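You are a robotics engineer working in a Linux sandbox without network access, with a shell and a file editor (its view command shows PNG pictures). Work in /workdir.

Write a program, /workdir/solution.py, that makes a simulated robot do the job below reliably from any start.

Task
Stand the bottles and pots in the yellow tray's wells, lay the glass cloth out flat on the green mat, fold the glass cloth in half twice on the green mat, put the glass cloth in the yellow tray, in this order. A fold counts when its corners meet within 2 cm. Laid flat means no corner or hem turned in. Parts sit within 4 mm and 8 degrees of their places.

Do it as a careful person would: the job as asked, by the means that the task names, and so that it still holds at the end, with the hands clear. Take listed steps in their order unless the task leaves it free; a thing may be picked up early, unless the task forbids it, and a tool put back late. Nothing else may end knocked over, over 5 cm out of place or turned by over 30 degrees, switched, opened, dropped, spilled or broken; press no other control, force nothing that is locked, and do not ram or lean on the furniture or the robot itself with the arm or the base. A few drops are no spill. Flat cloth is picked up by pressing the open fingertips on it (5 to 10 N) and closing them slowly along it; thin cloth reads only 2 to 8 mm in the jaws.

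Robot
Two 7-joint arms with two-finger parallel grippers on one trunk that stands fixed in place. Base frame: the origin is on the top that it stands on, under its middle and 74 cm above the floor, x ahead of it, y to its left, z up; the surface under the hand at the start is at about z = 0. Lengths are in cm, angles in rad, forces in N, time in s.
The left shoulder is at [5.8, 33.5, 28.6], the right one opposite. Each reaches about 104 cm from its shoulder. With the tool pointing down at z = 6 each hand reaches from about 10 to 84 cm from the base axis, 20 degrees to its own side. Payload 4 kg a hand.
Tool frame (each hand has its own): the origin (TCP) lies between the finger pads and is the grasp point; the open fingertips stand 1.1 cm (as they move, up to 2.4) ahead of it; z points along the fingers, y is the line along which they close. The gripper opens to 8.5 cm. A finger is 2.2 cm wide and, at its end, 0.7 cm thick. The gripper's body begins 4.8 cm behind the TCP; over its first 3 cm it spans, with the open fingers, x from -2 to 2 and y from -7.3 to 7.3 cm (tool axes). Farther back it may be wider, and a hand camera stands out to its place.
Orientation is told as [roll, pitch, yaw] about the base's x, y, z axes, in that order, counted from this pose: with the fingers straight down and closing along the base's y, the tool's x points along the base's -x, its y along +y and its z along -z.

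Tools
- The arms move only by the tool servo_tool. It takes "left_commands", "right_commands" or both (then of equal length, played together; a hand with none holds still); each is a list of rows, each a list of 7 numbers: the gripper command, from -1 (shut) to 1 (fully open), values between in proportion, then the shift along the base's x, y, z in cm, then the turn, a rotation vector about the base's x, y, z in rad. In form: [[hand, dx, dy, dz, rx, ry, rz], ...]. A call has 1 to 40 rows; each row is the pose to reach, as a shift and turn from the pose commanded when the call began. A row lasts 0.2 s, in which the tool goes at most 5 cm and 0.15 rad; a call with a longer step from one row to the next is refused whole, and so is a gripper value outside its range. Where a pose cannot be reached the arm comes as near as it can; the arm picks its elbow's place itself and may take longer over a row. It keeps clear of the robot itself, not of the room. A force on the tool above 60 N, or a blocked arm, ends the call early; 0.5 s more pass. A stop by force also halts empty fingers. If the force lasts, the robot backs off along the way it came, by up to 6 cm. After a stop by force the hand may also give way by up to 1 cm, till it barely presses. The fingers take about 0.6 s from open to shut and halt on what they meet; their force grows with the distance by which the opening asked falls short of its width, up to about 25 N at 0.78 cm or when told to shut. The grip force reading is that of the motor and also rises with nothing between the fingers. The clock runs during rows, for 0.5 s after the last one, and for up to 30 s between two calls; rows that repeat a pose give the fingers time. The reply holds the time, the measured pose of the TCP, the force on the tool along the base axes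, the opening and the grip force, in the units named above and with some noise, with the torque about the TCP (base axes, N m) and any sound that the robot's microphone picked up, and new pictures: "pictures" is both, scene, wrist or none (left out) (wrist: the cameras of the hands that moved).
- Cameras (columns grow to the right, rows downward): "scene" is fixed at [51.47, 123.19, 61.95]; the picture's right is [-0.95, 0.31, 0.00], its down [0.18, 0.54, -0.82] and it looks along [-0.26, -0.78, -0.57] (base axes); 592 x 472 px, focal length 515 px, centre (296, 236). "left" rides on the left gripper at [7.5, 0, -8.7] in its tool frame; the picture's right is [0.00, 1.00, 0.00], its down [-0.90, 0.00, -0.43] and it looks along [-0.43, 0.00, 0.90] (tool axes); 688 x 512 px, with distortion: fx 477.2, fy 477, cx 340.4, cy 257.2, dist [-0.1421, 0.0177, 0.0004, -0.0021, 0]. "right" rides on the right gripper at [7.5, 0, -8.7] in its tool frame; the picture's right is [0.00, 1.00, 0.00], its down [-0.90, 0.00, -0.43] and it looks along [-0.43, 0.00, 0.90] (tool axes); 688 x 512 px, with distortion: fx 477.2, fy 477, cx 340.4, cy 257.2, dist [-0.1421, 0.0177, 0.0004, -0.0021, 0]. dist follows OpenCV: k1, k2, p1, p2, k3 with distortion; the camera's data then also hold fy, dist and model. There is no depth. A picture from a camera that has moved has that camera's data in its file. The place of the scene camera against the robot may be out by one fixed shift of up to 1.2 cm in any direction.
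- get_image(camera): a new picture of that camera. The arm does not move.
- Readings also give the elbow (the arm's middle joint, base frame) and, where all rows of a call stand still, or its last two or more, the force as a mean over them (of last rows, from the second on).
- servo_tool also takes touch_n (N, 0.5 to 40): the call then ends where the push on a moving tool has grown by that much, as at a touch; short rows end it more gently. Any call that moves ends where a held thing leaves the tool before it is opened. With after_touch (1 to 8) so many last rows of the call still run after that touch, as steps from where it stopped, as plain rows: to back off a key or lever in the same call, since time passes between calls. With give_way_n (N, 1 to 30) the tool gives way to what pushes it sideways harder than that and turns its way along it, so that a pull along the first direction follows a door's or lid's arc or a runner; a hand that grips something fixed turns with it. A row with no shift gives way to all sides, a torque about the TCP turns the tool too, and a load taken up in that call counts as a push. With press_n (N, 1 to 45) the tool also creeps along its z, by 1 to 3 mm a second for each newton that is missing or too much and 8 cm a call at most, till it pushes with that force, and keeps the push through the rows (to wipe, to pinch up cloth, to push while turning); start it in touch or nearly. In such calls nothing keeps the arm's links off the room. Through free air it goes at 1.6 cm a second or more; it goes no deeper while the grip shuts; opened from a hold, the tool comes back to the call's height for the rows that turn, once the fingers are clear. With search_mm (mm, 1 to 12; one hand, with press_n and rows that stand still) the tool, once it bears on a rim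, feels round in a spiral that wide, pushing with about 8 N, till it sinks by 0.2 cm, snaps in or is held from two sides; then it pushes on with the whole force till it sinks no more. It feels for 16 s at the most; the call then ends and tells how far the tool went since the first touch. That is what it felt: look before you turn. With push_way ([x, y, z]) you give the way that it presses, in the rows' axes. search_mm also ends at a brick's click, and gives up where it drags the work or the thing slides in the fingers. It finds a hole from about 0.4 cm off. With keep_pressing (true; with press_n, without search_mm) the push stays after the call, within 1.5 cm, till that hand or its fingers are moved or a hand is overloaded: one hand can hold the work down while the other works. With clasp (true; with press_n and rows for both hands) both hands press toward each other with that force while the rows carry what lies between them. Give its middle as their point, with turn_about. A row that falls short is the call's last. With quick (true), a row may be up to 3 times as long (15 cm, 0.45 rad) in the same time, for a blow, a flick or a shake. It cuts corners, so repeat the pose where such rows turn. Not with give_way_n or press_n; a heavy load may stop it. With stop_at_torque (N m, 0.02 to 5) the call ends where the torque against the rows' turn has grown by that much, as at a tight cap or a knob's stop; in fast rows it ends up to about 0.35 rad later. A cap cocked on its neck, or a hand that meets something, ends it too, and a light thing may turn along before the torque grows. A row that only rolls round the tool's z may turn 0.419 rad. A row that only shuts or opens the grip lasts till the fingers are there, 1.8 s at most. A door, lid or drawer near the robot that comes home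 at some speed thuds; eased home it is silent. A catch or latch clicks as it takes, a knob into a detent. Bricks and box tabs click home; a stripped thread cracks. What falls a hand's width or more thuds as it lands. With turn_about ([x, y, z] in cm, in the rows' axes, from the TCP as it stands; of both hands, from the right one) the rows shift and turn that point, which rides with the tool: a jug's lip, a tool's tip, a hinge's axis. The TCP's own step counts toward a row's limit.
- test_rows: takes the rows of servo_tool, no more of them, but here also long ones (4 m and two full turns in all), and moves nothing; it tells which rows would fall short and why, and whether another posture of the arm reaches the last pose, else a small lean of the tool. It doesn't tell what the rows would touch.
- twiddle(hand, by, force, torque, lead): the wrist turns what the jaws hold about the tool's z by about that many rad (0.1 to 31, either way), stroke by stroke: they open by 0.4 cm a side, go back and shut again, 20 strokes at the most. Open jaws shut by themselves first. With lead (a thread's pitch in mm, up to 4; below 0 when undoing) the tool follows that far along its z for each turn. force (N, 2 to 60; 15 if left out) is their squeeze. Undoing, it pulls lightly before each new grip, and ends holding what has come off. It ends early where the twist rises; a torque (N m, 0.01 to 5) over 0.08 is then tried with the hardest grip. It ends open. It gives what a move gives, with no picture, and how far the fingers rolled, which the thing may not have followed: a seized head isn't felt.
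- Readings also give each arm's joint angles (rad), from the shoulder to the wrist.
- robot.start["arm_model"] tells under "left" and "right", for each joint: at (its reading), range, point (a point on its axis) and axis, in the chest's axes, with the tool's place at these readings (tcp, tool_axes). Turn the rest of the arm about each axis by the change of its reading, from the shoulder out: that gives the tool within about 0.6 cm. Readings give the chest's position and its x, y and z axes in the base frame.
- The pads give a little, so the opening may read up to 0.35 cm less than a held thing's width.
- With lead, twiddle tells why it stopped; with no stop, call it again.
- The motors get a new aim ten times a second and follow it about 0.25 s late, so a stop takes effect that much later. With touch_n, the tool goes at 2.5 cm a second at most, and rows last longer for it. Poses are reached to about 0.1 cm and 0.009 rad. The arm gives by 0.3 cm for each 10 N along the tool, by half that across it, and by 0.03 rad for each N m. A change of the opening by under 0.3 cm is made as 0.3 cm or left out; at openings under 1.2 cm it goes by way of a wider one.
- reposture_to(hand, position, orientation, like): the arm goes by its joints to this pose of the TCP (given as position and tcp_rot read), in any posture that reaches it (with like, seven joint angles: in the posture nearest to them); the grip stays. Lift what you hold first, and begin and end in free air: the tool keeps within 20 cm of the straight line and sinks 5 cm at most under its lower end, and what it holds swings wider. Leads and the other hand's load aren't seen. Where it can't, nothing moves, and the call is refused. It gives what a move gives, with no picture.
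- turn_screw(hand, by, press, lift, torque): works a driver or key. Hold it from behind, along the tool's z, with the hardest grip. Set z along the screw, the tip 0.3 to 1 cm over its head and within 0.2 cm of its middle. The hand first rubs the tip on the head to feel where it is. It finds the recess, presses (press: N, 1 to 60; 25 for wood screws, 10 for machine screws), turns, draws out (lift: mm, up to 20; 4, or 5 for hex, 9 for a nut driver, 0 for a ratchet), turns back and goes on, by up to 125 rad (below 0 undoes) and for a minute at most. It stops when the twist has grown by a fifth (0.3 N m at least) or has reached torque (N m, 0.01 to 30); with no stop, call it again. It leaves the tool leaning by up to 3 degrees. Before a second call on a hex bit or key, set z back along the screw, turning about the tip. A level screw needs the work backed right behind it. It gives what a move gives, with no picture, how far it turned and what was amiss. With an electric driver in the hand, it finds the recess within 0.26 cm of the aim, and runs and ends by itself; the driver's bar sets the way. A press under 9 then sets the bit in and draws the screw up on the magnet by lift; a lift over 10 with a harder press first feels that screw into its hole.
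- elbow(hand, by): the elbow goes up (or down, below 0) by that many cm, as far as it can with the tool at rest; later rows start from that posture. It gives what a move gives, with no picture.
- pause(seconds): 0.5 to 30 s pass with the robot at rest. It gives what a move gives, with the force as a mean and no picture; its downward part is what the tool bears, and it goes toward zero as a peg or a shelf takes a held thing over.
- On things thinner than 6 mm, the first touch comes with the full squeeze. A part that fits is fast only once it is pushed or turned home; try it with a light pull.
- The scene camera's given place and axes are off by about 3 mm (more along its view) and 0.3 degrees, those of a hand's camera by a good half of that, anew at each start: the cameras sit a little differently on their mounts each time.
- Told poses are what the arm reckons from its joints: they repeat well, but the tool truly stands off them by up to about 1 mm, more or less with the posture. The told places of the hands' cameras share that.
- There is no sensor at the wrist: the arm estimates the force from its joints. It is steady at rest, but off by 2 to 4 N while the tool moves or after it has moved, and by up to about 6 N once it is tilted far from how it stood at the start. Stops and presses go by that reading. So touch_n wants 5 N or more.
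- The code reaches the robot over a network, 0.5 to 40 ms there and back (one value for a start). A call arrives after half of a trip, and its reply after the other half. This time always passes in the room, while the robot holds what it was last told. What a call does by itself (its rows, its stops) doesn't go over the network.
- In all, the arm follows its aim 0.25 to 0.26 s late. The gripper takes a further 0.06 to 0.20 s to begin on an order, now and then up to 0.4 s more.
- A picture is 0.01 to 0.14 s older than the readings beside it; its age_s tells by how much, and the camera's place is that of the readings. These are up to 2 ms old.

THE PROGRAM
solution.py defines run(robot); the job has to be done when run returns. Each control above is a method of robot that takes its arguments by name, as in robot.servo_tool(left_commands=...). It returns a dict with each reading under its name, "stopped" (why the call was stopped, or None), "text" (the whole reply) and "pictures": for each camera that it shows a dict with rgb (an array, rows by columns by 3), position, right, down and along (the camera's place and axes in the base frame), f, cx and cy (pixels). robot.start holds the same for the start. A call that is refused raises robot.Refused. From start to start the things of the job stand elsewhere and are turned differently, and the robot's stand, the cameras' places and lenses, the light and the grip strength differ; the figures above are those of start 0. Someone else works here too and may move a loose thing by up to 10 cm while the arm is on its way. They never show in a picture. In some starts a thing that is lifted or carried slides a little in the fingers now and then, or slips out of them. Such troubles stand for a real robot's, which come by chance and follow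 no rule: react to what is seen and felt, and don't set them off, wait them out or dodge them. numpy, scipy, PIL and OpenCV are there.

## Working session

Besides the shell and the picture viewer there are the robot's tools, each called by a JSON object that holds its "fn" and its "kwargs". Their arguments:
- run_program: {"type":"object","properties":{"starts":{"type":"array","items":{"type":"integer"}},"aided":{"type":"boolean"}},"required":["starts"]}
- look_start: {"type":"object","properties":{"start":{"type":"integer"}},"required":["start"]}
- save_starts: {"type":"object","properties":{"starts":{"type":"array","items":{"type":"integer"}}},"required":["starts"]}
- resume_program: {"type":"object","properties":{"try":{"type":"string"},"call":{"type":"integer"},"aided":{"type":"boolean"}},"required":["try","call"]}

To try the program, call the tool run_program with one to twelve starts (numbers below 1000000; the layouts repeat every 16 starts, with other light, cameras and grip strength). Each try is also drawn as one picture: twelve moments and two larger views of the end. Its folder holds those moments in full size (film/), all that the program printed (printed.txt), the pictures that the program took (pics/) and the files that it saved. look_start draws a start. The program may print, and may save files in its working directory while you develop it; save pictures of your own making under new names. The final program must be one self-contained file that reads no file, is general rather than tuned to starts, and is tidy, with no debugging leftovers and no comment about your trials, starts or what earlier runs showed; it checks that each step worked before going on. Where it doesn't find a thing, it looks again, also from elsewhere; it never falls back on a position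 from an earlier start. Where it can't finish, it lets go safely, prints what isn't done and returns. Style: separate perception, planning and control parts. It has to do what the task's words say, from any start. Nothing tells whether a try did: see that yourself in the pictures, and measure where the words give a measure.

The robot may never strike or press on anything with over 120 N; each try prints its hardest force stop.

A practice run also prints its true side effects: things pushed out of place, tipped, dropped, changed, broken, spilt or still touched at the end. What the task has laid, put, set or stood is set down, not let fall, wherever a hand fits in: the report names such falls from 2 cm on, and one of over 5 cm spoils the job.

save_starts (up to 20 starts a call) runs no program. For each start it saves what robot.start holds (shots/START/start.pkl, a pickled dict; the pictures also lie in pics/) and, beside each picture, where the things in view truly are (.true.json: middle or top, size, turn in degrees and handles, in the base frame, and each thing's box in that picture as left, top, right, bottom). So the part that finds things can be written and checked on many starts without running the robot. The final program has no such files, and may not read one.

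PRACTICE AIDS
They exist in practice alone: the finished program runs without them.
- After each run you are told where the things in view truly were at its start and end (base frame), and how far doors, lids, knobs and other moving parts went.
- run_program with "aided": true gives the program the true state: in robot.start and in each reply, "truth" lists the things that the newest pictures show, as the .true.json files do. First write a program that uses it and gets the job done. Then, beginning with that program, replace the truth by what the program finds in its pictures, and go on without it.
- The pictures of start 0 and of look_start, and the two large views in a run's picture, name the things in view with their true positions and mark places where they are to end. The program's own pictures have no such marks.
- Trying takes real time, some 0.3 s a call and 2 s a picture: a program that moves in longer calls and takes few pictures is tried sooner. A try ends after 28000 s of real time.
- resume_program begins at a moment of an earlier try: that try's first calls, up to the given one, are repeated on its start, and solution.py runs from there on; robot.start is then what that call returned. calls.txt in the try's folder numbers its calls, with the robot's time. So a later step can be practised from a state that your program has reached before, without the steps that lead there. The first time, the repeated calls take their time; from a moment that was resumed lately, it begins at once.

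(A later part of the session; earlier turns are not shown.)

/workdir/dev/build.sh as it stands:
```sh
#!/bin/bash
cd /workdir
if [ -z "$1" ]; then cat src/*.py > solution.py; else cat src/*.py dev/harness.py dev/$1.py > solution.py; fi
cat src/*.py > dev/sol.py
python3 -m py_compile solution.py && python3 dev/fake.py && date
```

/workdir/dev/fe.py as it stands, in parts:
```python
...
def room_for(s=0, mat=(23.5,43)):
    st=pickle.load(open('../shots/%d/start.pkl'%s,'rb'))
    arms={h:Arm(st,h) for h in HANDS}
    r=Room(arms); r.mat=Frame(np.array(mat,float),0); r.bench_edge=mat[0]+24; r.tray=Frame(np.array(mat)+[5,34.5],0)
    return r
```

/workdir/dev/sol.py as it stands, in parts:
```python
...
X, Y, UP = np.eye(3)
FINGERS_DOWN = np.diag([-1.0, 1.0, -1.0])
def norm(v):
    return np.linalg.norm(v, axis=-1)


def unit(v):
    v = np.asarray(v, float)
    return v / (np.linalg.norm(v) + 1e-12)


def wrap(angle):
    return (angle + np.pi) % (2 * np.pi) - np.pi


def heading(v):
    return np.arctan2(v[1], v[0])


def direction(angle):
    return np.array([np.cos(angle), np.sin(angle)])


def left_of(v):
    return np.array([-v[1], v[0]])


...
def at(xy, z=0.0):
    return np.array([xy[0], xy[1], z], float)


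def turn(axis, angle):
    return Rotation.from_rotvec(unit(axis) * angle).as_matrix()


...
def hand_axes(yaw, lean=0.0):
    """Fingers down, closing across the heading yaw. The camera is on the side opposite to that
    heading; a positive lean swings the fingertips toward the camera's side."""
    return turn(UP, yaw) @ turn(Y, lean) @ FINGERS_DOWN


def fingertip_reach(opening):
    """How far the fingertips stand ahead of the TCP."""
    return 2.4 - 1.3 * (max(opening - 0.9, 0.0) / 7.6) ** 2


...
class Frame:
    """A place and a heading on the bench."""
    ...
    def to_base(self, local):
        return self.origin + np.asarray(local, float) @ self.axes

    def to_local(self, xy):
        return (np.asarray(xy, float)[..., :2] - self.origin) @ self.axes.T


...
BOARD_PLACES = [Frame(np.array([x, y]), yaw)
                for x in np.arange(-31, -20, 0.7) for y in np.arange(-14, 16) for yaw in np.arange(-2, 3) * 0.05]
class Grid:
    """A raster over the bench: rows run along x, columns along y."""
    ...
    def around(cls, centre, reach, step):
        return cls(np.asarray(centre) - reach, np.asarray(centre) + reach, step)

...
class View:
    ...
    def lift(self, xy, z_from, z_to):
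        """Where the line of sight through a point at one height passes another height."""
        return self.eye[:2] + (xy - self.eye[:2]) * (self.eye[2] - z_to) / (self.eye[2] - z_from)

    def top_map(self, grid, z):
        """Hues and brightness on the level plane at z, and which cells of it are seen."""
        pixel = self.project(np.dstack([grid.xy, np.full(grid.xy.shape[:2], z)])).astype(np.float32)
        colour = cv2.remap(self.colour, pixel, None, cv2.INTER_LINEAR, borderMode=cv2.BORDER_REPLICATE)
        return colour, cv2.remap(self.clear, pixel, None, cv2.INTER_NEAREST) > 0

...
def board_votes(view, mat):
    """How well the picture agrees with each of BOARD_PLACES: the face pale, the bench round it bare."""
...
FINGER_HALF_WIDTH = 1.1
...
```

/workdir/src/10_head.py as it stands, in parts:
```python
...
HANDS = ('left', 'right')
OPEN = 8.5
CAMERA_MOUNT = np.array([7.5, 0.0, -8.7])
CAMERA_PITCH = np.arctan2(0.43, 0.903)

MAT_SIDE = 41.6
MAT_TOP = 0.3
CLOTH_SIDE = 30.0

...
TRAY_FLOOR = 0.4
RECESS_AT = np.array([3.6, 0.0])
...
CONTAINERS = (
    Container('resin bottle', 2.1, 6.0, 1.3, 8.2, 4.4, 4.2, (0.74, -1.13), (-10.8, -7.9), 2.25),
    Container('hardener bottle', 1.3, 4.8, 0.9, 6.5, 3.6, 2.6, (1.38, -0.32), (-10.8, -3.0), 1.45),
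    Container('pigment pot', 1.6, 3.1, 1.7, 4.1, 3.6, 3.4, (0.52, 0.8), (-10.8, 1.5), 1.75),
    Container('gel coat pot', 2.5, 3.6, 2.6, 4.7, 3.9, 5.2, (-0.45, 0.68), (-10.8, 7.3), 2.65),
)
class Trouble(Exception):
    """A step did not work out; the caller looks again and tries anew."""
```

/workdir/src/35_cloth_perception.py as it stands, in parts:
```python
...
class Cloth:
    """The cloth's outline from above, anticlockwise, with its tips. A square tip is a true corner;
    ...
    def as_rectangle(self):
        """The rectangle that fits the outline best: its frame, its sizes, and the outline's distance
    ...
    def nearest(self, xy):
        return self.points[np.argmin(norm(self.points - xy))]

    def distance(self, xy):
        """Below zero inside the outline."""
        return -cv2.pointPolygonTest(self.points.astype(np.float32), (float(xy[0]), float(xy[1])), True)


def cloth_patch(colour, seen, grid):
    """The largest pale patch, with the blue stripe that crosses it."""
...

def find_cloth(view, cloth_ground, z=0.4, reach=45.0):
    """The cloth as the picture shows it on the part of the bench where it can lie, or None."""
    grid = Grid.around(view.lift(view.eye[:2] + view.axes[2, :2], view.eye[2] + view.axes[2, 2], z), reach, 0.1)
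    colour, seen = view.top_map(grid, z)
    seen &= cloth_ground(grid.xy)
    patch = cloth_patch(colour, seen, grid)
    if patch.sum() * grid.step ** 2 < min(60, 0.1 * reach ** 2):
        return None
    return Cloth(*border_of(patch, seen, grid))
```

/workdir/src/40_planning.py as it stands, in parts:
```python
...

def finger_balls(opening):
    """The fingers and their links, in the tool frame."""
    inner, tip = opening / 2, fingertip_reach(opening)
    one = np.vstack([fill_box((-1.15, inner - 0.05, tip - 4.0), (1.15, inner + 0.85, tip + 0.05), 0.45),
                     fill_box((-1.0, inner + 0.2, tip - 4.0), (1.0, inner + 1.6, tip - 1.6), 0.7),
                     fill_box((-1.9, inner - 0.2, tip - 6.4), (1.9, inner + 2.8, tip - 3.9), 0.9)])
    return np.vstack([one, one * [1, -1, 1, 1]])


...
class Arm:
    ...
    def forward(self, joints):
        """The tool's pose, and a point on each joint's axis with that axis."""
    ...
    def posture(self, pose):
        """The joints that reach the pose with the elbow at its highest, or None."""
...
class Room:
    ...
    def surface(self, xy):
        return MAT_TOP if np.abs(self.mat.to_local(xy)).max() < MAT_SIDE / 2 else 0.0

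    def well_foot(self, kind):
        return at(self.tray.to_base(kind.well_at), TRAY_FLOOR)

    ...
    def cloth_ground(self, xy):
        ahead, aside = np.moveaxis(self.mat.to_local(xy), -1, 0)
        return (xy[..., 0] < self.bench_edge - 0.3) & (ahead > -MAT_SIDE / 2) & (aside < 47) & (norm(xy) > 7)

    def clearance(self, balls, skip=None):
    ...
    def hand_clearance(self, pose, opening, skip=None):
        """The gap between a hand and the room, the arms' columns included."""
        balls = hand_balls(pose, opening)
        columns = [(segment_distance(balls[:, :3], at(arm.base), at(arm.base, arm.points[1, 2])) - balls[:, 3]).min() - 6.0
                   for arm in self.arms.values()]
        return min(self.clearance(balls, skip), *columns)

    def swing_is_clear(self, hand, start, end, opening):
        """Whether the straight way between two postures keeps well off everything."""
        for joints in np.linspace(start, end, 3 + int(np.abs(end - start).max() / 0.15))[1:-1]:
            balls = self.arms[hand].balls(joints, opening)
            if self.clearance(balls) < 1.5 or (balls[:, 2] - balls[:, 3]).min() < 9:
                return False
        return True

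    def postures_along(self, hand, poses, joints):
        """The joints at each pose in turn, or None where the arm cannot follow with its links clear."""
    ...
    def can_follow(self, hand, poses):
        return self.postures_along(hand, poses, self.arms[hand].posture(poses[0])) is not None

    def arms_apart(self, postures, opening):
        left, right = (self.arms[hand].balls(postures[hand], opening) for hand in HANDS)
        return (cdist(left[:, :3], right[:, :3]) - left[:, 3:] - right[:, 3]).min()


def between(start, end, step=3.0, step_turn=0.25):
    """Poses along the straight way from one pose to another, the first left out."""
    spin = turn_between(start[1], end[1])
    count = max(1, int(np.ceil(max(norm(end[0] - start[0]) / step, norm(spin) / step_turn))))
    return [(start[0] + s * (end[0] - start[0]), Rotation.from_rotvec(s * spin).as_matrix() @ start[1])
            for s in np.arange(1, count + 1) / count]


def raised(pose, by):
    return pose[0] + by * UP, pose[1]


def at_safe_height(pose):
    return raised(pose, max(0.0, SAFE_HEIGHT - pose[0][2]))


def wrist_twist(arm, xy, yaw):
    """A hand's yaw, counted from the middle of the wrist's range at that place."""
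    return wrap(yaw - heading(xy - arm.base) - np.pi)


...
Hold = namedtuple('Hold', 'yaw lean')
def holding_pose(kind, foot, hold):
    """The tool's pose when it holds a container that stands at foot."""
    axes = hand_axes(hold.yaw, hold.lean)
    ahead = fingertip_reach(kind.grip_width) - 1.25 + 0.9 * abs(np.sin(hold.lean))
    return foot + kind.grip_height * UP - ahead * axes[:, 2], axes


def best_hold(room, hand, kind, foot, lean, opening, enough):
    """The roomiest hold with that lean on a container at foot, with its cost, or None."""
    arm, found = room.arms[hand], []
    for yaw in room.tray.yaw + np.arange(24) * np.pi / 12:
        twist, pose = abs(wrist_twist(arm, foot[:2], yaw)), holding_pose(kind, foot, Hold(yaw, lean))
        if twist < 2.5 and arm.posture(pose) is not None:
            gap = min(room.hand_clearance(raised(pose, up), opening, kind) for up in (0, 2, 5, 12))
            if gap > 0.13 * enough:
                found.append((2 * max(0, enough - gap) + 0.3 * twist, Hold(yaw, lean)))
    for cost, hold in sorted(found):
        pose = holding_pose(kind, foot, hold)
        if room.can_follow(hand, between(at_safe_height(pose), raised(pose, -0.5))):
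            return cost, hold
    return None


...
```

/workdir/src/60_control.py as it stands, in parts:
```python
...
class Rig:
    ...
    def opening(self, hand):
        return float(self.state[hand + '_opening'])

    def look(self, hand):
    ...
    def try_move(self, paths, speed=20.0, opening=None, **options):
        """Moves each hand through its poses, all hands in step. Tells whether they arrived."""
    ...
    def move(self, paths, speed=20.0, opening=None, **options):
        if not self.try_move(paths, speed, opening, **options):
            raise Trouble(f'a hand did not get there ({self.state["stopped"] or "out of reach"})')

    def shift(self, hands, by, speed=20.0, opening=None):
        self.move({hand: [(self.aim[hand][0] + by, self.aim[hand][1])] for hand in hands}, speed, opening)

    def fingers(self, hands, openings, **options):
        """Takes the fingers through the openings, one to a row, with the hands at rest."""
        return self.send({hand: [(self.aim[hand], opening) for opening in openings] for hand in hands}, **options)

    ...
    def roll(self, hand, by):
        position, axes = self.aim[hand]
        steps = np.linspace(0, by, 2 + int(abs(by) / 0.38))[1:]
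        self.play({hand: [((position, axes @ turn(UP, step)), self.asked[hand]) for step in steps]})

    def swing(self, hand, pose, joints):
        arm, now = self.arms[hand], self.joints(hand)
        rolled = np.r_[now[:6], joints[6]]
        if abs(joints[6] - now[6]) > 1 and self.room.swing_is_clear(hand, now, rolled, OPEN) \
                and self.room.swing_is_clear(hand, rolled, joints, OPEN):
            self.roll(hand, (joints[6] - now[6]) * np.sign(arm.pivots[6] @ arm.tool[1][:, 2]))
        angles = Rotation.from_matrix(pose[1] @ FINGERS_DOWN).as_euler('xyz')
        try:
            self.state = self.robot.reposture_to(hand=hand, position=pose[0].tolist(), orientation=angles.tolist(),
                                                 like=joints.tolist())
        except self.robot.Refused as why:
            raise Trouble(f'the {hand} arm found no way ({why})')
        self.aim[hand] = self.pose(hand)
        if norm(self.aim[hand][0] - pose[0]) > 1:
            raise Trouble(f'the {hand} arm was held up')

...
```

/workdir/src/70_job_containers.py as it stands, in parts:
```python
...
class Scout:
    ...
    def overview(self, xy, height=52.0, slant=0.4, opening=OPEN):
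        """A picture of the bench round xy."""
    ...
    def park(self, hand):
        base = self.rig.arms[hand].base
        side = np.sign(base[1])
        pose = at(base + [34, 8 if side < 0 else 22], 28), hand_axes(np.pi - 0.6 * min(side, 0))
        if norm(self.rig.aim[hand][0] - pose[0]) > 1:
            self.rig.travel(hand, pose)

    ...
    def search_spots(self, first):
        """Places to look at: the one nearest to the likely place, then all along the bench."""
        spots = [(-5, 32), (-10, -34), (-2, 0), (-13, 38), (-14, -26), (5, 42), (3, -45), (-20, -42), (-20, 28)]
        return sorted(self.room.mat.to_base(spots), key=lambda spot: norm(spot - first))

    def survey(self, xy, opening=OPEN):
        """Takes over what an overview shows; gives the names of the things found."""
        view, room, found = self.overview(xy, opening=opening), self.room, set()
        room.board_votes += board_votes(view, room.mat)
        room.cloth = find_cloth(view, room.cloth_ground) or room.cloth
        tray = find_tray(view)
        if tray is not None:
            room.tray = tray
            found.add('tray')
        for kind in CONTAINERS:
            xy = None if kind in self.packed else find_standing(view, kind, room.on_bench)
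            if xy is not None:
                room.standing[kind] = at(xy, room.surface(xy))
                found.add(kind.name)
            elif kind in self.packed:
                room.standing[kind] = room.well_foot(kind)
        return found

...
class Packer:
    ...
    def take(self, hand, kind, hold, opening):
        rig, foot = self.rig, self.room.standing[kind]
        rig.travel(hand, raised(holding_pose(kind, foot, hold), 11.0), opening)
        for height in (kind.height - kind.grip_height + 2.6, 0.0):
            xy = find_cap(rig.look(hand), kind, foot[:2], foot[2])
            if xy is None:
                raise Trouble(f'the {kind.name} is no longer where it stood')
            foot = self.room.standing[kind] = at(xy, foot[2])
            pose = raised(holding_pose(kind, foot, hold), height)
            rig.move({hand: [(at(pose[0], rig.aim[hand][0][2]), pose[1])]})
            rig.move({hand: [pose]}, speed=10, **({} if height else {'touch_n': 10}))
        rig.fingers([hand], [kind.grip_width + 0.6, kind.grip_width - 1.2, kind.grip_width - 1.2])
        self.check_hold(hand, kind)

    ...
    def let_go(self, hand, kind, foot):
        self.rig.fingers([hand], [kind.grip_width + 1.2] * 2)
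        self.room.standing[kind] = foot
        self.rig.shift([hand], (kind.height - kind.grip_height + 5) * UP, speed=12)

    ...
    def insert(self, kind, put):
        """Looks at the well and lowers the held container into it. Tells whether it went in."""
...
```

View /tmp/m.png

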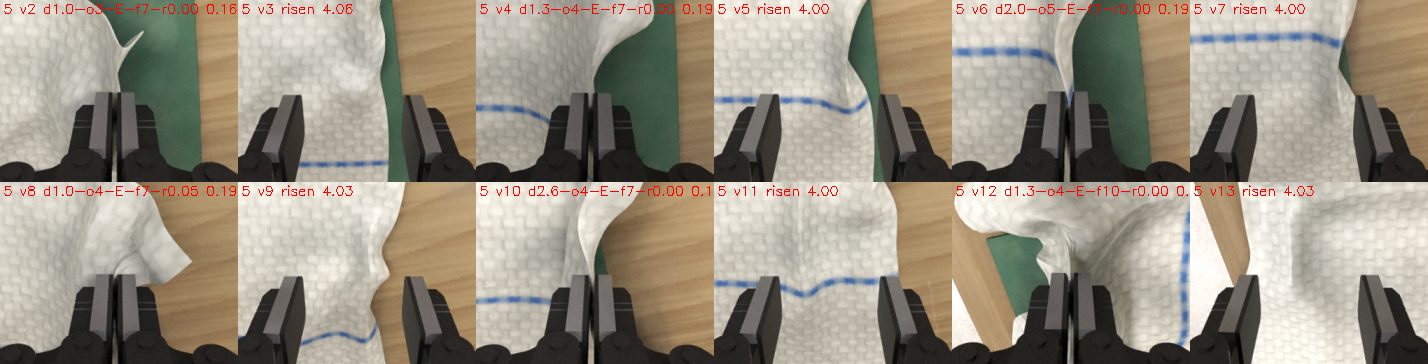

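```bash
cd /workdir; mkdir -p old; cp -r src old/src_015
cat > src/50_cloth_planning.py <<'EOF'
# ======================================================================================
# Planning: the cloth
# ======================================================================================

PINCH_OPENING = 4.0
PINCH_DEPTH = 1.5      # from the cloth's edge to the middle of the open jaws
FLAP = 3.3             # from the cloth's edge to the fingertips, once they are shut
RELEASE_OPENING = 3.0

# A place on the cloth's edge, the direction into the cloth there, and the best direction to close along.
Edge = namedtuple('Edge', 'xy inward closing is_tip')
# The way of a frame that rides with the held cloth, as rows of x, y, z and turn. The frame heads to
# the side on which the cloth lies when it is let go.
Course = namedtuple('Course', 'source steps')
# One hand's part in a move: where it pinches and how, and the poses that follow.
Part = namedtuple('Part', 'edge hold poses')


def tip_edge(tip, closing):
    return Edge(tip.xy, tip.inward, closing, True)


def hem_edge(xy, inward):
    return Edge(xy, inward, inward, False)


def closing_of(edge, hold):
    across = left_of(direction(hold.yaw))
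    return across * np.sign(across @ edge.inward)


def pinch_spot(edge, hold):
    return edge.xy + PINCH_DEPTH * edge.inward / (edge.inward @ closing_of(edge, hold))


def pose_over(spot, axes, opening):
    """The tool's pose with the lowest edge of its fingertips at the spot's height."""
    overhang = FINGER_HALF_WIDTH * abs(axes[2, 0]) + (opening / 2 + FINGER_END) * abs(axes[2, 1])
    return spot - fingertip_reach(opening) * axes[:, 2] + overhang * UP, axes


def pinching_pose(room, edge, hold, opening):
    spot = pinch_spot(edge, hold)
    return pose_over(at(spot, room.surface(spot)), hand_axes(hold.yaw, hold.lean), opening)


def pinch_holds(room, hand, edge):
    """Ways to pinch at an edge, each with its cost."""
    arm, found = room.arms[hand], []
    for slew in (0.0, 0.35, -0.35, 0.75, -0.75):
        closing = heading(edge.closing) + slew
        for yaw in (closing + np.pi / 2, closing - np.pi / 2) if direction(closing) @ edge.inward > 0.6 else ():
            for lean in (0.0, -0.25, 0.25, -0.45, 0.45, -0.6, 0.6) if abs(wrist_twist(arm, edge.xy, yaw)) < 2.85 else ():
                pose = pinching_pose(room, edge, Hold(yaw, lean), PINCH_OPENING)
                approach = between(at_safe_height(backed(pose, 8)), backed(pose, 8), 6.0) + [backed(pose, 4), pose]
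                if arm.posture(raised(pose, -0.7)) is not None and room.can_follow(hand, approach) \
                        and min(room.hand_clearance(backed(pose, by), PINCH_OPENING) for by in (0, 8)) > 0.2:
                    found.append((2 * abs(lean) + 1.5 * abs(slew), Hold(yaw, lean)))
                    break
    return sorted(found)


def make_course(source, keys):
    keys = np.array(keys, float)
    legs = [np.linspace(a, b, 2 + int(max(norm(b[:3] - a[:3]) / 4, abs(b[3] - a[3]) / 0.2)))[1:] for a, b in zip(keys, keys[1:])]
    return Course(source, np.vstack([keys[:1]] + legs))


def fingertip_track(course, edge, hold):
    """Where the shut fingertips go (x, y, z) for the pinched cloth to follow a course."""
    spot = pinch_spot(edge, hold)
    held = course.source.to_local(spot + (FLAP - PINCH_DEPTH) * closing_of(edge, hold))
    places = np.linspace(course.source.to_local(spot), [abs(held[0]), 0.985 * held[1]], 6)
    return np.array([at(Frame(step[:2], course.source.yaw + step[3]).to_base(places[min(i, 5)]), step[2])
                     for i, step in enumerate(course.steps)])


def carrying_poses(arm, edge, hold, course, slew, parting):
    """Poses along a course. The hand turns with the cloth, by slew more, and tilts the way that suits
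    its reach. At the end it points at the cloth by the parting angle, so that the flap lies down."""
    track = fingertip_track(course, edge, hold)
    gone = np.r_[0, np.cumsum(norm(np.diff(course.steps[:, :3], axis=0)))]
    body = direction(course.source.yaw + course.steps[-1, 3])
    poses = []
    for spot, turned, way in zip(track, course.steps[:, 3], gone):
        reach, yaw = spot[:2] - arm.base, hold.yaw + turned + slew * way / gone[-1]
        suited = unit(reach) * np.clip((np.hypot(norm(reach), spot[2] + 4) - 42) / 55, -0.6, 0.6)
        if parting:
            aside = left_of(body) @ unit(reach)
            sideways = np.clip((suited - parting * body) @ unit(reach) * aside / (aside ** 2 + 0.3), -0.4, 0.4)
            suited += (parting * body + sideways * left_of(body) - suited) * max(0.0, 1 - (gone[-1] - way) / 18)
        tilt = -hold.lean * direction(yaw)
        tilt += (suited - tilt) * min(1.0, way / 15)
        axes = turn(at(-left_of(tilt)), norm(tilt)) @ hand_axes(yaw)
        poses.append((pose_over(spot, axes, RELEASE_OPENING)[0], axes))
    return poses[1:]


def hand_ways(room, hand, edge, course):
    """A hand's workable parts along a course, each with its cost and its postures."""
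    arm, found = room.arms[hand], []
    for cost, hold in pinch_holds(room, hand, edge):
        start = arm.posture(pinching_pose(room, edge, hold, 0.0))
        for slew, parting in product((0.0, 0.4, -0.4, 0.8, -0.8), PARTINGS) if start is not None else ():
            poses = carrying_poses(arm, edge, hold, course, slew, parting)
            ends = [poses[-1], backed(poses[-1], 6)]
            if any(arm.posture(pose) is None or room.hand_clearance(pose, RELEASE_OPENING) < 0.2 for pose in ends):
                continue
            postures = room.postures_along(hand, poses, start)
            if postures and all(room.hand_clearance(pose, RELEASE_OPENING) > 0.2 for pose in poses[::-2]):
                found.append((cost + 1.5 * abs(slew) - parting, Part(edge, hold, poses), [start] + postures))
                break
    return found


PARTINGS = (0.6, 0.3, 0.0)


def plan_parts(room, edges, courses):
    """The cheapest parts for the hands that keep the arms apart: {hand: part} or None."""
    ways = []
    for hand in edges:
        ways.append(hand_ways(room, hand, edges[hand], courses[hand]))
        if not ways[-1]:
            return None
    for choice in sorted(product(*ways), key=lambda choice: sum(way[0] for way in choice)):
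        if len(choice) == 1 or all(room.arms_apart(dict(zip(edges, postures)), PINCH_OPENING) > 0.5
                                   for postures in list(zip(*(way[2] for way in choice)))[::2]):
            return {hand: way[1] for hand, way in zip(edges, choice)}
    return None


def lay_course(room, source, goal, drop):
    """Lifts the cloth till it hangs free, and draws it down on the bench so that the held edge ends
    at the goal. The drop is the length that hangs."""
    swing, ahead = wrap(goal.yaw - source.yaw), direction(goal.yaw)
    peeled, hung = source.origin + 0.3 * drop * unit(room.cloth.centre - source.origin), goal.origin + (drop + 4) * ahead
    return make_course(source, [
        (*source.origin, 0, 0), (*source.origin, 3, 0), (*peeled, 0.7 * drop, 0.1 * swing),
        (*(0.7 * peeled + 0.3 * hung), drop + 4, 0.3 * swing), (*hung, drop + 4, swing),
        (*(hung - 3 * ahead), drop - 3, swing), (*(goal.origin + 3 * ahead), 3, swing), (*goal.origin, MAT_TOP + 0.3, swing)])


def plan_lay(room, edges, source, goals, drop):
    """The easiest way to lay the cloth from the edges to one of the goals: {hand: part} or None."""
    options = []
    for hands, flipped, (rank, goal) in product((HANDS, HANDS[::-1]), (0, 1)[:len(edges)], enumerate(goals)):
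        course = lay_course(room, Frame(source.origin, source.yaw + flipped * np.pi), goal, drop)
        tracks = {hand: fingertip_track(course, edge, Hold(heading(left_of(edge.closing)), 0)) for hand, edge in zip(hands, edges)}
        reach = max(np.abs(norm(track[:, :2] - room.arms[hand].base) - 45).max() for hand, track in tracks.items())
        if reach < 36 and (len(edges) == 1 or (tracks['left'] - tracks['right'])[:, 1].min() > -8):
            options.append((abs(course.steps[-1, 3]) + flipped + reach / 15 + 0.1 * rank, hands, course))
    for _, hands, course in sorted(options, key=lambda option: option[0])[:5]:
        parts = plan_parts(room, dict(zip(hands, edges)), dict.fromkeys(hands, course))
        if parts:
            return parts
    return None


def flat_place(room):
    """The middle of the cloth's back hem when it lies on the mat, clear of the left arm's column."""
    base = room.arms['left'].base
    x = np.clip(room.mat.origin[0] + MAT_SIDE / 2 - CLOTH_SIDE - 0.5, base[0] + 6.5, base[0] + 9)
    y = np.clip(base[1] + 4, *(room.mat.origin[1] + np.array([-1, 1]) * ((MAT_SIDE - CLOTH_SIDE) / 2 - 0.5)))
    return Frame(np.array([x, y]), 0.0)


def work_places(room, length, width):
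    """Where a cloth of that size can be drawn out on the free bench, within reach of both hands."""
    x, y = room.bench_edge - 17, room.mat.origin[1]
    places = [Frame(np.array([x, y + aside]), np.pi / 2) for aside in (-46, -38)] \
        + [Frame(np.array([x, y + aside + length]), -np.pi / 2) for aside in (-44, -36)]
    if length < CLOTH_SIDE + 4:
        places.insert(0, Frame(np.array([max(x + 12 - length, 12), y - 47 + max(width, CLOTH_SIDE) / 2]), 0.0))
    return places


# A way to take the cloth up: one or two edges, the frame between them, and the length that will hang.
Pickup = namedtuple('Pickup', 'name edges source drop')


def hem_pickups(cloth):
    """Two places on one straight hem that begins at a corner, the widest pair first."""
    found = []
    for tip in cloth.corners:
        for along, length in tip.hems:
            inward = left_of(along) * np.sign(left_of(along) @ tip.inward)
            far = [other for other in cloth.tips if abs(norm(other.xy - tip.xy) - CLOTH_SIDE + 0.5) < 2.0
                   and unit(other.xy - tip.xy) @ along > 0.97 and abs(other.angle - np.pi / 2) < 0.45]
            if far and length > 8:
                second, worth = tip_edge(far[0], inward), CLOTH_SIDE + 3 * far[0].square + 0.05 * length
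            elif length > 13:
                worth = min(length, CLOTH_SIDE) - 2
                second = hem_edge(cloth.nearest(tip.xy + worth * along), inward)
            else:
                continue
            along = unit(second.xy - tip.xy)
            source = Frame(tip.xy + CLOTH_SIDE / 2 * along, heading(left_of(along) * np.sign(left_of(along) @ inward)))
            drop = np.hypot(CLOTH_SIDE, CLOTH_SIDE - min(worth, CLOTH_SIDE)) - 2
            found.append((worth, Pickup('hem' if worth > 22 else 'part of a hem', (tip_edge(tip, inward), second), source, drop)))
    return [pickup for _, pickup in sorted(found, key=lambda item: -item[0])]


def far_pickups(cloth):
    """The two ends of a cloth that is drawn out long, one of them taken a little to the side so
    that the corners which hang between them do not come to cover each other."""
    found = []
    for near, far in product(cloth.tips, repeat=2):
        if norm(far.xy - near.xy) > 0.85 * CLOTH_SIDE:
            for along, length in far.hems:
                inward = left_of(along) * np.sign(left_of(along) @ far.inward)
                second = hem_edge(cloth.nearest(far.xy + np.clip(length - 1.5, 3, 7) * along), inward)
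                across = left_of(unit(second.xy - near.xy))
                source = Frame((near.xy + second.xy) / 2, heading(across * np.sign(across @ inward)))
                worth = norm(far.xy - near.xy) + 3 * near.square + min(length, 9)
                found.append((worth, Pickup('ends', (tip_edge(near, near.inward), second), source, 0.85 * CLOTH_SIDE)))
    return [pickup for _, pickup in sorted(found, key=lambda item: -item[0])]


def tip_pickups(cloth):
    """Single tips, the likeliest corners first."""
    tips = sorted(cloth.tips, key=lambda tip: abs(tip.angle - 1.5) - 2 * tip.square - 0.1 * norm(tip.xy - cloth.centre))
    return [Pickup('tip', (tip_edge(tip, tip.inward),), Frame(tip.xy, heading(tip.inward)), np.sqrt(2) * CLOTH_SIDE - 4)
            for tip in tips]


def plan_spreading(room, pickup):
    width = norm(pickup.edges[0].xy - pickup.edges[-1].xy)
    places = [[flat_place(room)]] * (pickup.name == 'hem') + [work_places(room, pickup.drop, width)]
    return next(filter(None, (plan_lay(room, pickup.edges, pickup.source, goals, pickup.drop) for goals in places)), None)


FOLD_RISE = 0.85


def fold_course(edge, target, thickness):
    start, end = at(edge.xy), at(target, MAT_TOP + thickness)
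    share = np.linspace(0, 1, 11)
    rise = FOLD_RISE * (norm(end - start) / 2 - FLAP) * np.interp(share, [0, 0.1, 0.5, 0.9, 1], [0, 0.4, 1, 0.3, 0])
    return Course(Frame(edge.xy, heading(start - end)), np.c_[start + share[:, None] * (end - start) + rise[:, None] * UP, 0 * share])


def plan_fold(room, edges, targets, thickness):
    """Takes each edge over to its target, the place on the opposite edge that it is to cover."""
    courses = [fold_course(edge, target.xy, thickness) for edge, target in zip(edges, targets)]
    return next(filter(None, (plan_parts(room, dict(zip(hands, edges)), dict(zip(hands, courses)))
                              for hands in (HANDS, HANDS[::-1]))), None)


def plan_stow(room, edge):
    """Hangs the folded cloth from an edge, and draws it down in the middle of the tray's recess."""
    half, middle, source = CLOTH_SIDE / 4, room.tray.to_base(RECESS_AT), Frame(edge.xy, heading(edge.inward))
    drop = 2 * half - FLAP
    for swing in sorted(wrap(room.tray.yaw + np.arange(4) * np.pi / 2 - source.yaw), key=abs)[:3]:
        ahead = direction(source.yaw + swing)
        hung, end = middle + (half - 1.0 - FLAP) * ahead, middle - half * ahead
        course = make_course(source, [
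            (*edge.xy, 0, 0), (*edge.xy, 3, 0), (*(edge.xy + half * edge.inward), drop + 5, 0), (*hung, drop + 6, swing),
            (*hung, drop + 1.5, swing), (*(hung - 3 * ahead), drop - 1.5, swing), (*end, TRAY_FLOOR + 1.2, swing)])
        parts = plan_parts(room, {'left': edge}, {'left': course})
        if parts:
            return parts
    return None


EOF
python3 - <<'EOF'
import re
def sub(f,a,b,n=1):
    s=open(f).read(); assert s.count(a)>=1,(f,a); open(f,'w').write(s.replace(a,b) if n==0 else s.replace(a,b,n))
sub('src/10_head.py','CLOTH_SIDE = 30.0','CLOTH_SIDE = 31.2')
sub('src/10_head.py','OPEN = 8.5\n','OPEN = 8.5\nFINGER_HALF_WIDTH = 1.1\nFINGER_END = 0.7\n')
sub('src/40_planning.py','''def at_safe_height(pose):''','''def backed(pose, by):
    return pose[0] - by * pose[1][:, 2], pose[1]


def at_safe_height(pose):''')
sub('src/40_planning.py','''    def swing_is_clear(self, hand, start, end, opening):
        """Whether the straight way between two postures keeps well off everything."""
        for joints in np.linspace(start, end, 3 + int(np.abs(end - start).max() / 0.15))[1:-1]:
            balls = self.arms[hand].balls(joints, opening)
            if self.clearance(balls) < 1.5 or (balls[:, 2] - balls[:, 3]).min() < 9:
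                return False
        return True
''','''    def swing_is_clear(self, hand, start, end, other_arm):
        """Whether the straight way between two postures keeps well off everything."""
        for joints in np.linspace(start, end, 3 + int(np.abs(end - start).max() / 0.15))[1:-1]:
            balls = self.arms[hand].balls(joints, OPEN)
            if self.clearance(balls) < 1.5 or (balls[:, 2] - balls[:, 3]).min() < 9 or gap_between(balls, other_arm) < 0:
                return False
        return True
''')
sub('src/40_planning.py','''        left, right = (self.arms[hand].balls(postures[hand], opening) for hand in HANDS)
        return (cdist(left[:, :3], right[:, :3]) - left[:, 3:] - right[:, 3]).min()
''','''        return gap_between(*(self.arms[hand].balls(postures[hand], opening) for hand in HANDS))
''')
sub('src/40_planning.py','''def finger_balls(opening):''','''def gap_between(some, others):
    return (cdist(some[:, :3], others[:, :3]) - some[:, 3:] - others[:, 3]).min()


def finger_balls(opening):''')
sub('src/40_planning.py','''gap = min(room.hand_clearance(raised(pose, up), opening, kind) for up in (0, 2, 5, 12))''','''gap = min(room.hand_clearance(backed(pose, by), opening, kind) for by in (0, 2, 5, 11))''')
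sub('src/40_planning.py','''        if room.can_follow(hand, between(at_safe_height(pose), raised(pose, -0.5))):''','''        over = backed(pose, 11)
        if room.can_follow(hand, between(at_safe_height(over), over) + between(over, raised(pose, -0.5))):''')
s=open('src/60_control.py').read()
i=s.index('    def swing(self')
s=s[:i]+'''    def swing_is_clear(self, hand, start, end):
        other = HANDS[hand == HANDS[0]]
        return self.room.swing_is_clear(hand, start, end, self.arms[other].balls(self.joints(other), self.opening(other)))

    def swing(self, hand, joints):
        """Goes straight to a posture, in legs that keep the tool near a straight line."""
        arm, now = self.arms[hand], self.joints(hand)
        rolled = np.r_[now[:6], joints[6]]
        if abs(joints[6] - now[6]) > 1 and self.swing_is_clear(hand, now, rolled) and self.swing_is_clear(hand, rolled, joints):
            self.roll(hand, (joints[6] - now[6]) * np.sign(arm.pivots[6] @ arm.tool[1][:, 2]))
        for step in np.linspace(self.joints(hand), joints, 2 + int(np.abs(joints - now)[:6].max() / 1.2))[1:]:
            position, axes = arm.forward(step)[0]
            angles = Rotation.from_matrix(axes @ FINGERS_DOWN).as_euler('xyz')
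            try:
                self.state = self.robot.reposture_to(hand=hand, position=position.tolist(), orientation=angles.tolist(),
                                                     like=step.tolist())
            except self.robot.Refused as why:
                raise Trouble(f'the {hand} arm found no way ({why})')
            self.aim[hand] = self.pose(hand)
            if norm(self.aim[hand][0] - position) > 1:
                raise Trouble(f'the {hand} arm was held up')

    def travel(self, hand, pose, opening=OPEN):
        """Takes a hand up, over by its joints, and down to the pose. With no opening it keeps its grip."""
        high = at_safe_height(pose)
        joints = self.arms[hand].posture(high)
        if joints is None:
            raise Trouble(f'the {hand} arm cannot reach {np.round(pose[0])}')
        self.rise(hand)
        if not self.swing_is_clear(hand, self.joints(hand), joints):
            for end in (self.joints(hand), joints):
                self.swing(hand, np.r_[0.6 * end[0], 0.25, 0, 1.4, 0, 1.2, end[6]])
        self.swing(hand, joints)
        if pose[0][2] < high[0][2] or (opening is not None and abs(self.opening(hand) - opening) > 0.3):
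            self.move({hand: [pose]}, opening=opening)


'''
open('src/60_control.py','w').write(s)
sub('src/70_job_containers.py','''        side = np.sign(base[1])
        pose = at(base + [34, 8 if side < 0 else 22], 28), hand_axes(np.pi - 0.6 * min(side, 0))
''','''        pose = at(base + ([34, 22] if hand == 'left' else [32, -12]), 30), hand_axes(np.pi)
''')
sub('src/70_job_containers.py','''        rig.travel(hand, raised(holding_pose(kind, foot, hold), 11.0), opening)
        for height in (kind.height - kind.grip_height + 2.6, 0.0):''','''        rig.travel(hand, backed(holding_pose(kind, foot, hold), 11.0), opening)
        for back in (kind.height - kind.grip_height + 2.6 + kind.radius * abs(np.sin(hold.lean)), 0.0):''')
sub('src/70_job_containers.py','''            pose = raised(holding_pose(kind, foot, hold), height)
            rig.move({hand: [(at(pose[0], rig.aim[hand][0][2]), pose[1])]})
            rig.move({hand: [pose]}, speed=10, **({} if height else {'touch_n': 10}))''','''            pose = backed(holding_pose(kind, foot, hold), back)
            rig.move({hand: [backed(pose, (pose[0] - rig.aim[hand][0]) @ pose[1][:, 2])]})
            rig.move({hand: [pose]}, speed=10, **({} if back else {'touch_n': 10}))''')
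sub('src/70_job_containers.py','''        self.rig.shift([hand], (kind.height - kind.grip_height + 5) * UP, speed=12)''','''        self.rig.move({hand: [backed(self.rig.aim[hand], kind.height - kind.grip_height + 6)]}, speed=12)''')
sub('src/35_cloth_perception.py','''def find_cloth(view, cloth_ground, z=0.4, reach=45.0):
    """The cloth as the picture shows it on the part of the bench where it can lie, or None."""
    grid = Grid.around(view.lift(view.eye[:2] + view.axes[2, :2], view.eye[2] + view.axes[2, 2], z), reach, 0.1)
    colour, seen = view.top_map(grid, z)
    seen &= cloth_ground(grid.xy)
    patch = cloth_patch(colour, seen, grid)
    if patch.sum() * grid.step ** 2 < min(60, 0.1 * reach ** 2):''','''def find_cloth(view, cloth_ground, centre, reach=45.0):
    """The cloth as the picture shows it on the part of the bench where it can lie, or None."""
    grid = Grid.around(centre, reach, 0.1)
    colour, seen = view.top_map(grid, MAT_TOP + 0.1)
    seen &= cloth_ground(grid.xy)
    patch = cloth_patch(colour, seen, grid)
    if patch.sum() * grid.step ** 2 < min(60, 0.1 * reach ** 2):''')
sub('src/35_cloth_perception.py','''    def distance(self, xy):''','''    def locate(self, edge, within):
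        """Where this outline has an edge that was seen before, or None."""
        tips = [tip.xy for tip in self.tips if edge.is_tip and norm(tip.xy - edge.xy) < within and tip.inward @ edge.inward > 0.7]
        if tips:
            return min(tips, key=lambda xy: norm(xy - edge.xy))
        outward = -left_of((np.roll(self.points, -3, 0) - np.roll(self.points, 3, 0)).T).T
        facing = self.sure & (outward @ edge.inward < -0.3 * norm(outward)) & (norm(self.points - edge.xy) < within)
        return min(self.points[facing], key=lambda xy: norm(xy - edge.xy), default=None)

    def distance(self, xy):''')
sub('src/70_job_containers.py','find_cloth(view, room.cloth_ground) or','find_cloth(view, room.cloth_ground, xy) or')
EOF
cat > src/80_job_cloth.py <<'EOF'
# ======================================================================================
# The job: the cloth
# ======================================================================================

def shifted(pose, by):
    return pose[0] + at(by), pose[1]


class Folder:
    """Spreads, folds and stows the cloth."""

    def __init__(self, scout):
        self.scout, self.rig, self.room = scout, scout.rig, scout.room
        self.expected = None
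        self.chance = np.random.default_rng(0)

    def look_at_cloth(self):
        """The cloth's outline from a view centred on it."""
        room, guess = self.room, self.expected
        self.scout.park('right')
        if guess is None:
            guess = room.cloth.centre if room.cloth else room.mat.to_base((5, -35))
        for spot in [guess] + self.scout.search_spots(guess):
            for _ in range(3):
                view = self.scout.overview(np.minimum(spot - [6, 0], [room.bench_edge - 22, np.inf]), 58, 0.28)
                cloth = find_cloth(view, room.cloth_ground, spot)
                if cloth is None:
                    break
                room.cloth, self.expected = cloth, None
                if (cloth.sure | (cloth.points[:, 0] > room.bench_edge - 1.2)).mean() > 0.98 or norm(cloth.centre - spot) < 3:
                    return cloth
                spot = cloth.centre
        raise Trouble('the cloth is not to be seen')

    def look_closely(self, hand, edge, within):
        """The edge where the hand's own camera shows it, or None."""
        cloth = find_cloth(self.rig.look(hand), self.room.cloth_ground, edge.xy, 11.0)
        xy = cloth and cloth.locate(edge, within)
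        return None if xy is None else edge._replace(xy=xy)

    def reach_for(self, parts):
        """Brings the open hands to just over their edges, and gives those as they are seen from near."""
        rig, room = self.rig, self.room
        if 'left' not in parts:
            self.scout.park('left')
        hovering = {hand: backed(pinching_pose(room, part.edge, part.hold, PINCH_OPENING), 8) for hand, part in parts.items()}
        for hand in sorted(parts):
            rig.travel(hand, at_safe_height(hovering[hand]), None)
        rig.move({hand: [pose] for hand, pose in hovering.items()}, opening=PINCH_OPENING)
        edges = {hand: self.look_closely(hand, part.edge, 2.2) for hand, part in parts.items()}
        if None in edges.values():
            raise Trouble('the cloth is no longer where it lay')
        down = {hand: pinching_pose(room, edges[hand], part.hold, PINCH_OPENING) for hand, part in parts.items()}
        rig.move({hand: [raised(pose, 3.5)] for hand, pose in down.items()})
        rig.try_move({hand: [raised(pose, 0.5)] for hand, pose in down.items()}, speed=5, touch_n=8)
        return edges

    def pinch(self, hands):
        """Presses the open fingertips down astride the edge and closes them slowly along the cloth."""
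        openings = [PINCH_OPENING] * 3 + list(np.linspace(PINCH_OPENING, 0, 9)[1:]) + [0] * 3
        self.rig.fingers(hands, openings, press_n=7, push_way=[0, 0, -1])
        self.check_hold(hands)

    def check_hold(self, hands):
        if min(map(self.rig.opening, hands)) < 0.08:
            raise Trouble('the cloth is not in the fingers')

    def follow(self, paths, speed):
        """Moves the hands along their paths, and on to the end if the cloth slips from one of them."""
        rig = self.rig
        for _ in range(3):
            if rig.try_move(paths, speed):
                return
            done = np.argmin(sum(norm(np.array([pose[0] for pose in poses]) - rig.aim[hand][0]) for hand, poses in paths.items()))
            paths = {hand: poses[min(done + 1, len(poses) - 1):] for hand, poses in paths.items()}
        raise Trouble('the hands were held up with the cloth')

    def let_go(self, hands):
        rig = self.rig
        if any(rig.asked[hand] < RELEASE_OPENING for hand in hands):
            rig.fingers(hands, [1, 2, RELEASE_OPENING, RELEASE_OPENING])
        rig.try_move({hand: [backed(rig.aim[hand], 6)] for hand in hands}, speed=8)

    def perform(self, parts, speed=12.0, targets=None):
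        """Pinches the cloth, takes it along the planned way and lets it go. With targets, the last
        stretch is aimed anew at what the hands' cameras show of them."""
        hands = list(parts)
        edges = self.reach_for(parts)
        try:
            self.pinch(hands)
            paths = {hand: [shifted(pose, (edges[hand].xy - part.edge.xy) * (max(0, 1 - i / 6) if targets else 1))
                            for i, pose in enumerate(part.poses)] for hand, part in parts.items()}
            self.expected = np.mean([pose[0][:2] for poses in paths.values() for pose in poses[-8:]], 0)
            self.follow({hand: poses[:-2] for hand, poses in paths.items()}, speed)
            for hand in hands if targets else ():
                seen = self.look_closely(hand, targets[hand], 4.0) or targets[hand]
                paths[hand] = [shifted(pose, seen.xy - targets[hand].xy) for pose in paths[hand]]
            self.follow({hand: poses[-2:] for hand, poses in paths.items()}, 0.6 * speed)
        finally:
            self.let_go(hands)

    def is_flat(self, cloth):
        shape = cloth.as_rectangle()
        return np.abs(shape.size - CLOTH_SIDE).max() < 1.0 and shape.misfit < 1.3 and shape.blunt < 1.6

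    def spread(self, cloth, pickups):
        for pickup in pickups:
            parts = plan_spreading(self.room, pickup)
            if parts:
                return self.perform(parts, 14)
        raise Trouble('no edge of the cloth can be reached')

    def fold(self, edges, targets, thickness):
        parts = plan_fold(self.room, edges, targets, thickness)
        if parts:
            self.perform(parts, 8, {hand: targets[[edge is part.edge for edge in edges].index(True)] for hand, part in parts.items()})
        return bool(parts)

    def fold_forward(self, cloth):
        back_right, front_right, front_left, back_left = cloth.as_rectangle().corners
        ahead = unit(front_right + front_left - back_right - back_left)
        edges = [Edge(corner, unit(cloth.centre - corner), ahead, True) for corner in (back_left, back_right, front_left, front_right)]
        if not self.fold(edges[:2], edges[2:], 0.4):
            raise Trouble('no way to fold the cloth')

    def fold_across(self, cloth):
        back_right, front_right, front_left, back_left = cloth.as_rectangle().corners
        ends = [hem_edge(xy, unit(cloth.centre - xy)) for xy in ((back_right + front_right) / 2, (back_left + front_left) / 2)]
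        if not (self.fold(ends[:1], ends[1:], 0.7) or self.fold(ends[1:], ends[:1], 0.7)):
            raise Trouble('no way to fold the cloth')

    def stow(self, cloth):
        back_right, front_right, front_left, back_left = cloth.as_rectangle().corners
        right, left = (back_right + front_right) / 2, (back_left + front_left) / 2
        parts = plan_stow(self.room, hem_edge(right, unit(left - right)))
        if not parts:
            raise Trouble('no way to stow the cloth')
        self.perform(parts, 8)
EOF
cat > dev/e5.py <<'EOF'
from util import *
from fe import *
def square(origin,yaw,w=31.2,h=31.2):
    f=Frame(np.array(origin,float),yaw); c=[(0,-w/2),(h,-w/2),(h,w/2),(0,w/2)]
    pts=np.vstack([np.linspace(c[i],c[(i+1)%4],300,endpoint=False) for i in range(4)])
    return Cloth(f.to_base(pts),np.ones(len(pts),bool))
def desc(plan):
    return plan and {h:(p.edge.xy, round(wrap(p.hold.yaw),2),p.hold.lean, p.poses[-1][0], p.poses[-1][1][:2,2]) for h,p in plan.items()}
def mk(mat):
    r=room_for(0,mat); r.board_votes[[i for i,p in enumerate(BOARD_PLACES) if abs(p.origin[0]+26.1)<.3 and p.origin[1]==2 and p.yaw==0][0]]=1
    for k in CONTAINERS: r.standing[k]=r.well_foot(k)
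    return r
class FS:
    def __init__(s,r): s.room=r; s.rig=None
def folder(r):
    f=Folder(FS(r))
    def perform(parts,*a,**k): print('     ',desc(parts),'%.1fs'%(time.time()-f.t))
    f.perform=perform; return f
def attempt(f,name,*a):
    f.t=time.time()
    try: print('  ',name,end=''); getattr(f,name)(*a)
    except Trouble as e: print('  TROUBLE',e,'%.1fs'%(time.time()-f.t))
MATS=((23.5,43),(23.5,38),(23.5,33),(18.5,38))
if __name__=='__main__':
  for mat in MATS:
    r=mk(mat); f=folder(r)
    fp=flat_place(r); print('mat',mat,fp)
    r.cloth=c=square((12,mat[1]-31),0.1); attempt(f,'spread',c,hem_pickups(c))
    r.cloth=c=square(fp.origin,0); attempt(f,'fold_forward',c)
    r.cloth=c=square(fp.origin+[14,0],0,h=15.6); attempt(f,'fold_across',c)
    r.cloth=c=square(fp.origin+[14,6.5],0,h=15.6,w=15.6); attempt(f,'stow',c)
EOF
dev/build.sh; cd dev; python3 e5.py
```

```text
undefined: []
unknown attrs: ['STEP', 'yaw']
unused: ['Folder', 'Packer', 'Rig', 'Scout', 'calibrate', 'far_pickups', 'find_the_mat', 'fold_across', 'fold_forward', 'hem_pickups', 'is_flat', 'look_at_cloth', 'pack', 'spread', 'stow', 'tip_pickups']
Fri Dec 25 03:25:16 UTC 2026
mat (23.5, 43) Frame(origin=array([12.6, 38.3]), yaw=0.0)
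   spread      {'left': (array([13.56, -3.52]), np.float64(-3.04), 0.0, array([16.27, 52.91,  3.46]), array([-0.16, -0.32])), 'right': (array([44.6 , -0.41]), np.float64(0.1), 0.0, array([15.78, 23.74,  3.23]), array([0.05, 0.29]))} 3.4s
   fold_forward      {'left': (array([12.6, 53.9]), np.float64(-1.57), -0.25, array([41.76, 51.58,  4.04]), array([-0.55,  0.37])), 'right': (array([12.6, 22.7]), np.float64(-1.57), 0.45, array([41.76, 23.34,  4.04]), array([-0.55,  0.37]))} 0.6s
   fold_across      {'left': (array([34.4, 22.7]), np.float64(-3.14), 0.0, array([34.1 , 51.89,  4.26]), array([ 0.13, -0.56]))} 0.8s
   stow      {'left': (array([34.4, 37. ]), np.float64(-3.14), 0.0, array([32.86, 71.73,  4.94]), array([-0.33,  0.55]))} 0.9s
mat (23.5, 38) Frame(origin=array([12.6, 37. ]), yaw=0.0)
   spread      {'left': (array([13.56, -8.52]), np.float64(-3.04), 0.0, array([16.32, 51.64,  3.49]), array([-0.18, -0.33])), 'right': (array([44.6 , -5.41]), np.float64(0.1), 0.0, array([15.79, 22.49,  3.21]), array([0.05, 0.27]))} 3.0s
   fold_forward      {'left': (array([12.6, 52.6]), np.float64(-1.57), -0.25, array([41.76, 50.28,  4.04]), array([-0.55,  0.37])), 'right': (array([12.6, 21.4]), np.float64(-1.57), 0.25, array([41.76, 22.03,  4.04]), array([-0.55,  0.37]))} 0.4s
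   fold_across      {'left': (array([34.4, 21.4]), np.float64(-3.14), 0.0, array([34.16, 50.59,  4.24]), array([ 0.11, -0.56]))} 0.7s
   stow      {'left': (array([34.4, 35.7]), np.float64(-3.14), 0.0, array([32.94, 66.74,  4.94]), array([-0.37,  0.55]))} 0.7s
mat (23.5, 33) Frame(origin=array([12.6, 37. ]), yaw=0.0)
   spread      {'left': (array([ 13.56, -13.52]), np.float64(-3.04), 0.0, array([16.32, 51.64,  3.49]), array([-0.18, -0.33])), 'right': (array([ 44.6 , -10.41]), np.float64(0.1), 0.0, array([15.79, 22.49,  3.21]), array([0.05, 0.27]))} 2.4s
   fold_forward  TROUBLE no way to fold the cloth 0.2s
   fold_across      {'left': (array([34.4, 21.4]), np.float64(-3.14), 0.0, array([34.16, 50.59,  4.24]), array([ 0.11, -0.56]))} 0.7s
   stow      {'left': (array([34.4, 35.7]), np.float64(-3.14), 0.0, array([32.94, 61.74,  4.94]), array([-0.37,  0.55]))} 0.7s
mat (18.5, 38) Frame(origin=array([12.52, 37.  ]), yaw=0.0)
   spread      {'left': (array([13.56, -8.52]), np.float64(-3.04), 0.0, array([16.23, 51.64,  3.49]), array([-0.18, -0.33])), 'right': (array([44.6 , -5.41]), np.float64(0.1), 0.0, array([15.71, 22.49,  3.21]), array([0.05, 0.27]))} 2.6s
   fold_forward      {'left': (array([12.52, 52.6 ]), np.float64(-1.92), -0.25, array([42.12, 50.  ,  4.01]), array([-0.55,  0.37])), 'right': (array([12.52, 21.4 ]), np.float64(-1.57), 0.25, array([41.68, 22.03,  4.04]), array([-0.55,  0.37]))} 0.5s
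   fold_across      {'left': (array([34.32, 21.4 ]), np.float64(-3.14), 0.0, array([34.07, 50.59,  4.24]), array([ 0.11, -0.56]))} 0.7s
   stow      {'left': (array([34.32, 35.7 ]), np.float64(-3.14), 0.0, array([27.94, 66.74,  4.94]), array([-0.37,  0.55]))} 0.9s
```

```bash
cd /workdir/dev; cat > e6.py <<'EOF'
from e5 import *
for mat in MATS[1:]:
    r=mk(mat); f=folder(r); print(mat)
    for x in (11.5,12.5,13.5,15):
        row=''
        for y in (32,33,34,35,36,37,38,39,40,42):
            r.cloth=c=square((x,y),0)
            br,fr,fl,bl=c.as_rectangle().corners
            E=[Edge(q,unit(c.centre-q),np.array([1.,0]),True) for q in (bl,br,fl,fr)]
            a=[len(pinch_holds(r,h,e)) for h,e in zip(HANDS,E)]
            b=[len(hand_ways(r,h,e,fold_course(e,t.xy,.4))) for h,e,t in zip(HANDS,E,E[2:])]
            row+=' y%d:%d%d/%d%d'%(y,a[0],b[0],a[1],b[1])
        print(' x',x,row)
EOF
python3 e6.py
```

```text
(23.5, 38)
 x 11.5  y32:33/55 y33:33/55 y34:33/55 y35:33/55 y36:33/55 y37:33/55 y38:22/55 y39:22/55 y40:22/55 y42:22/22
 x 12.5  y32:33/55 y33:33/55 y34:33/55 y35:33/55 y36:33/55 y37:22/55 y38:22/55 y39:22/55 y40:22/55 y42:22/55
 x 13.5  y32:33/55 y33:33/55 y34:33/55 y35:33/55 y36:33/55 y37:22/55 y38:22/55 y39:22/55 y40:33/55 y42:44/55
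 x 15  y32:33/55 y33:33/55 y34:33/55 y35:33/55 y36:44/55 y37:22/55 y38:22/55 y39:22/55 y40:22/55 y42:55/55
(23.5, 33)
 x 11.5  y32:22/55 y33:11/55 y34:11/55 y35:11/55 y36:11/55 y37:11/55 y38:11/55 y39:22/55 y40:00/55 y42:10/22
 x 12.5  y32:11/55 y33:11/55 y34:11/55 y35:11/55 y36:00/55 y37:11/55 y38:11/55 y39:22/55 y40:00/55 y42:00/55
 x 13.5  y32:11/55 y33:11/55 y34:11/55 y35:11/55 y36:11/55 y37:00/55 y38:11/55 y39:11/55 y40:00/55 y42:20/55
 x 15  y32:11/55 y33:11/55 y34:11/55 y35:11/55 y36:22/55 y37:22/55 y38:22/55 y39:11/55 y40:00/55 y42:00/55
(18.5, 38)
 x 11.5  y32:33/55 y33:33/55 y34:22/55 y35:33/55 y36:33/55 y37:22/55 y38:22/55 y39:22/55 y40:22/55 y42:22/22
 x 12.5  y32:33/55 y33:33/55 y34:22/55 y35:33/55 y36:33/55 y37:22/55 y38:22/55 y39:33/55 y40:33/55 y42:11/55
 x 13.5  y32:33/55 y33:33/55 y34:33/55 y35:33/55 y36:33/55 y37:22/55 y38:33/55 y39:33/55 y40:44/55 y42:44/55
 x 15  y32:33/55 y33:33/55 y34:33/55 y35:33/55 y36:44/55 y37:44/55 y38:44/55 y39:33/55 y40:33/55 y42:55/55
```

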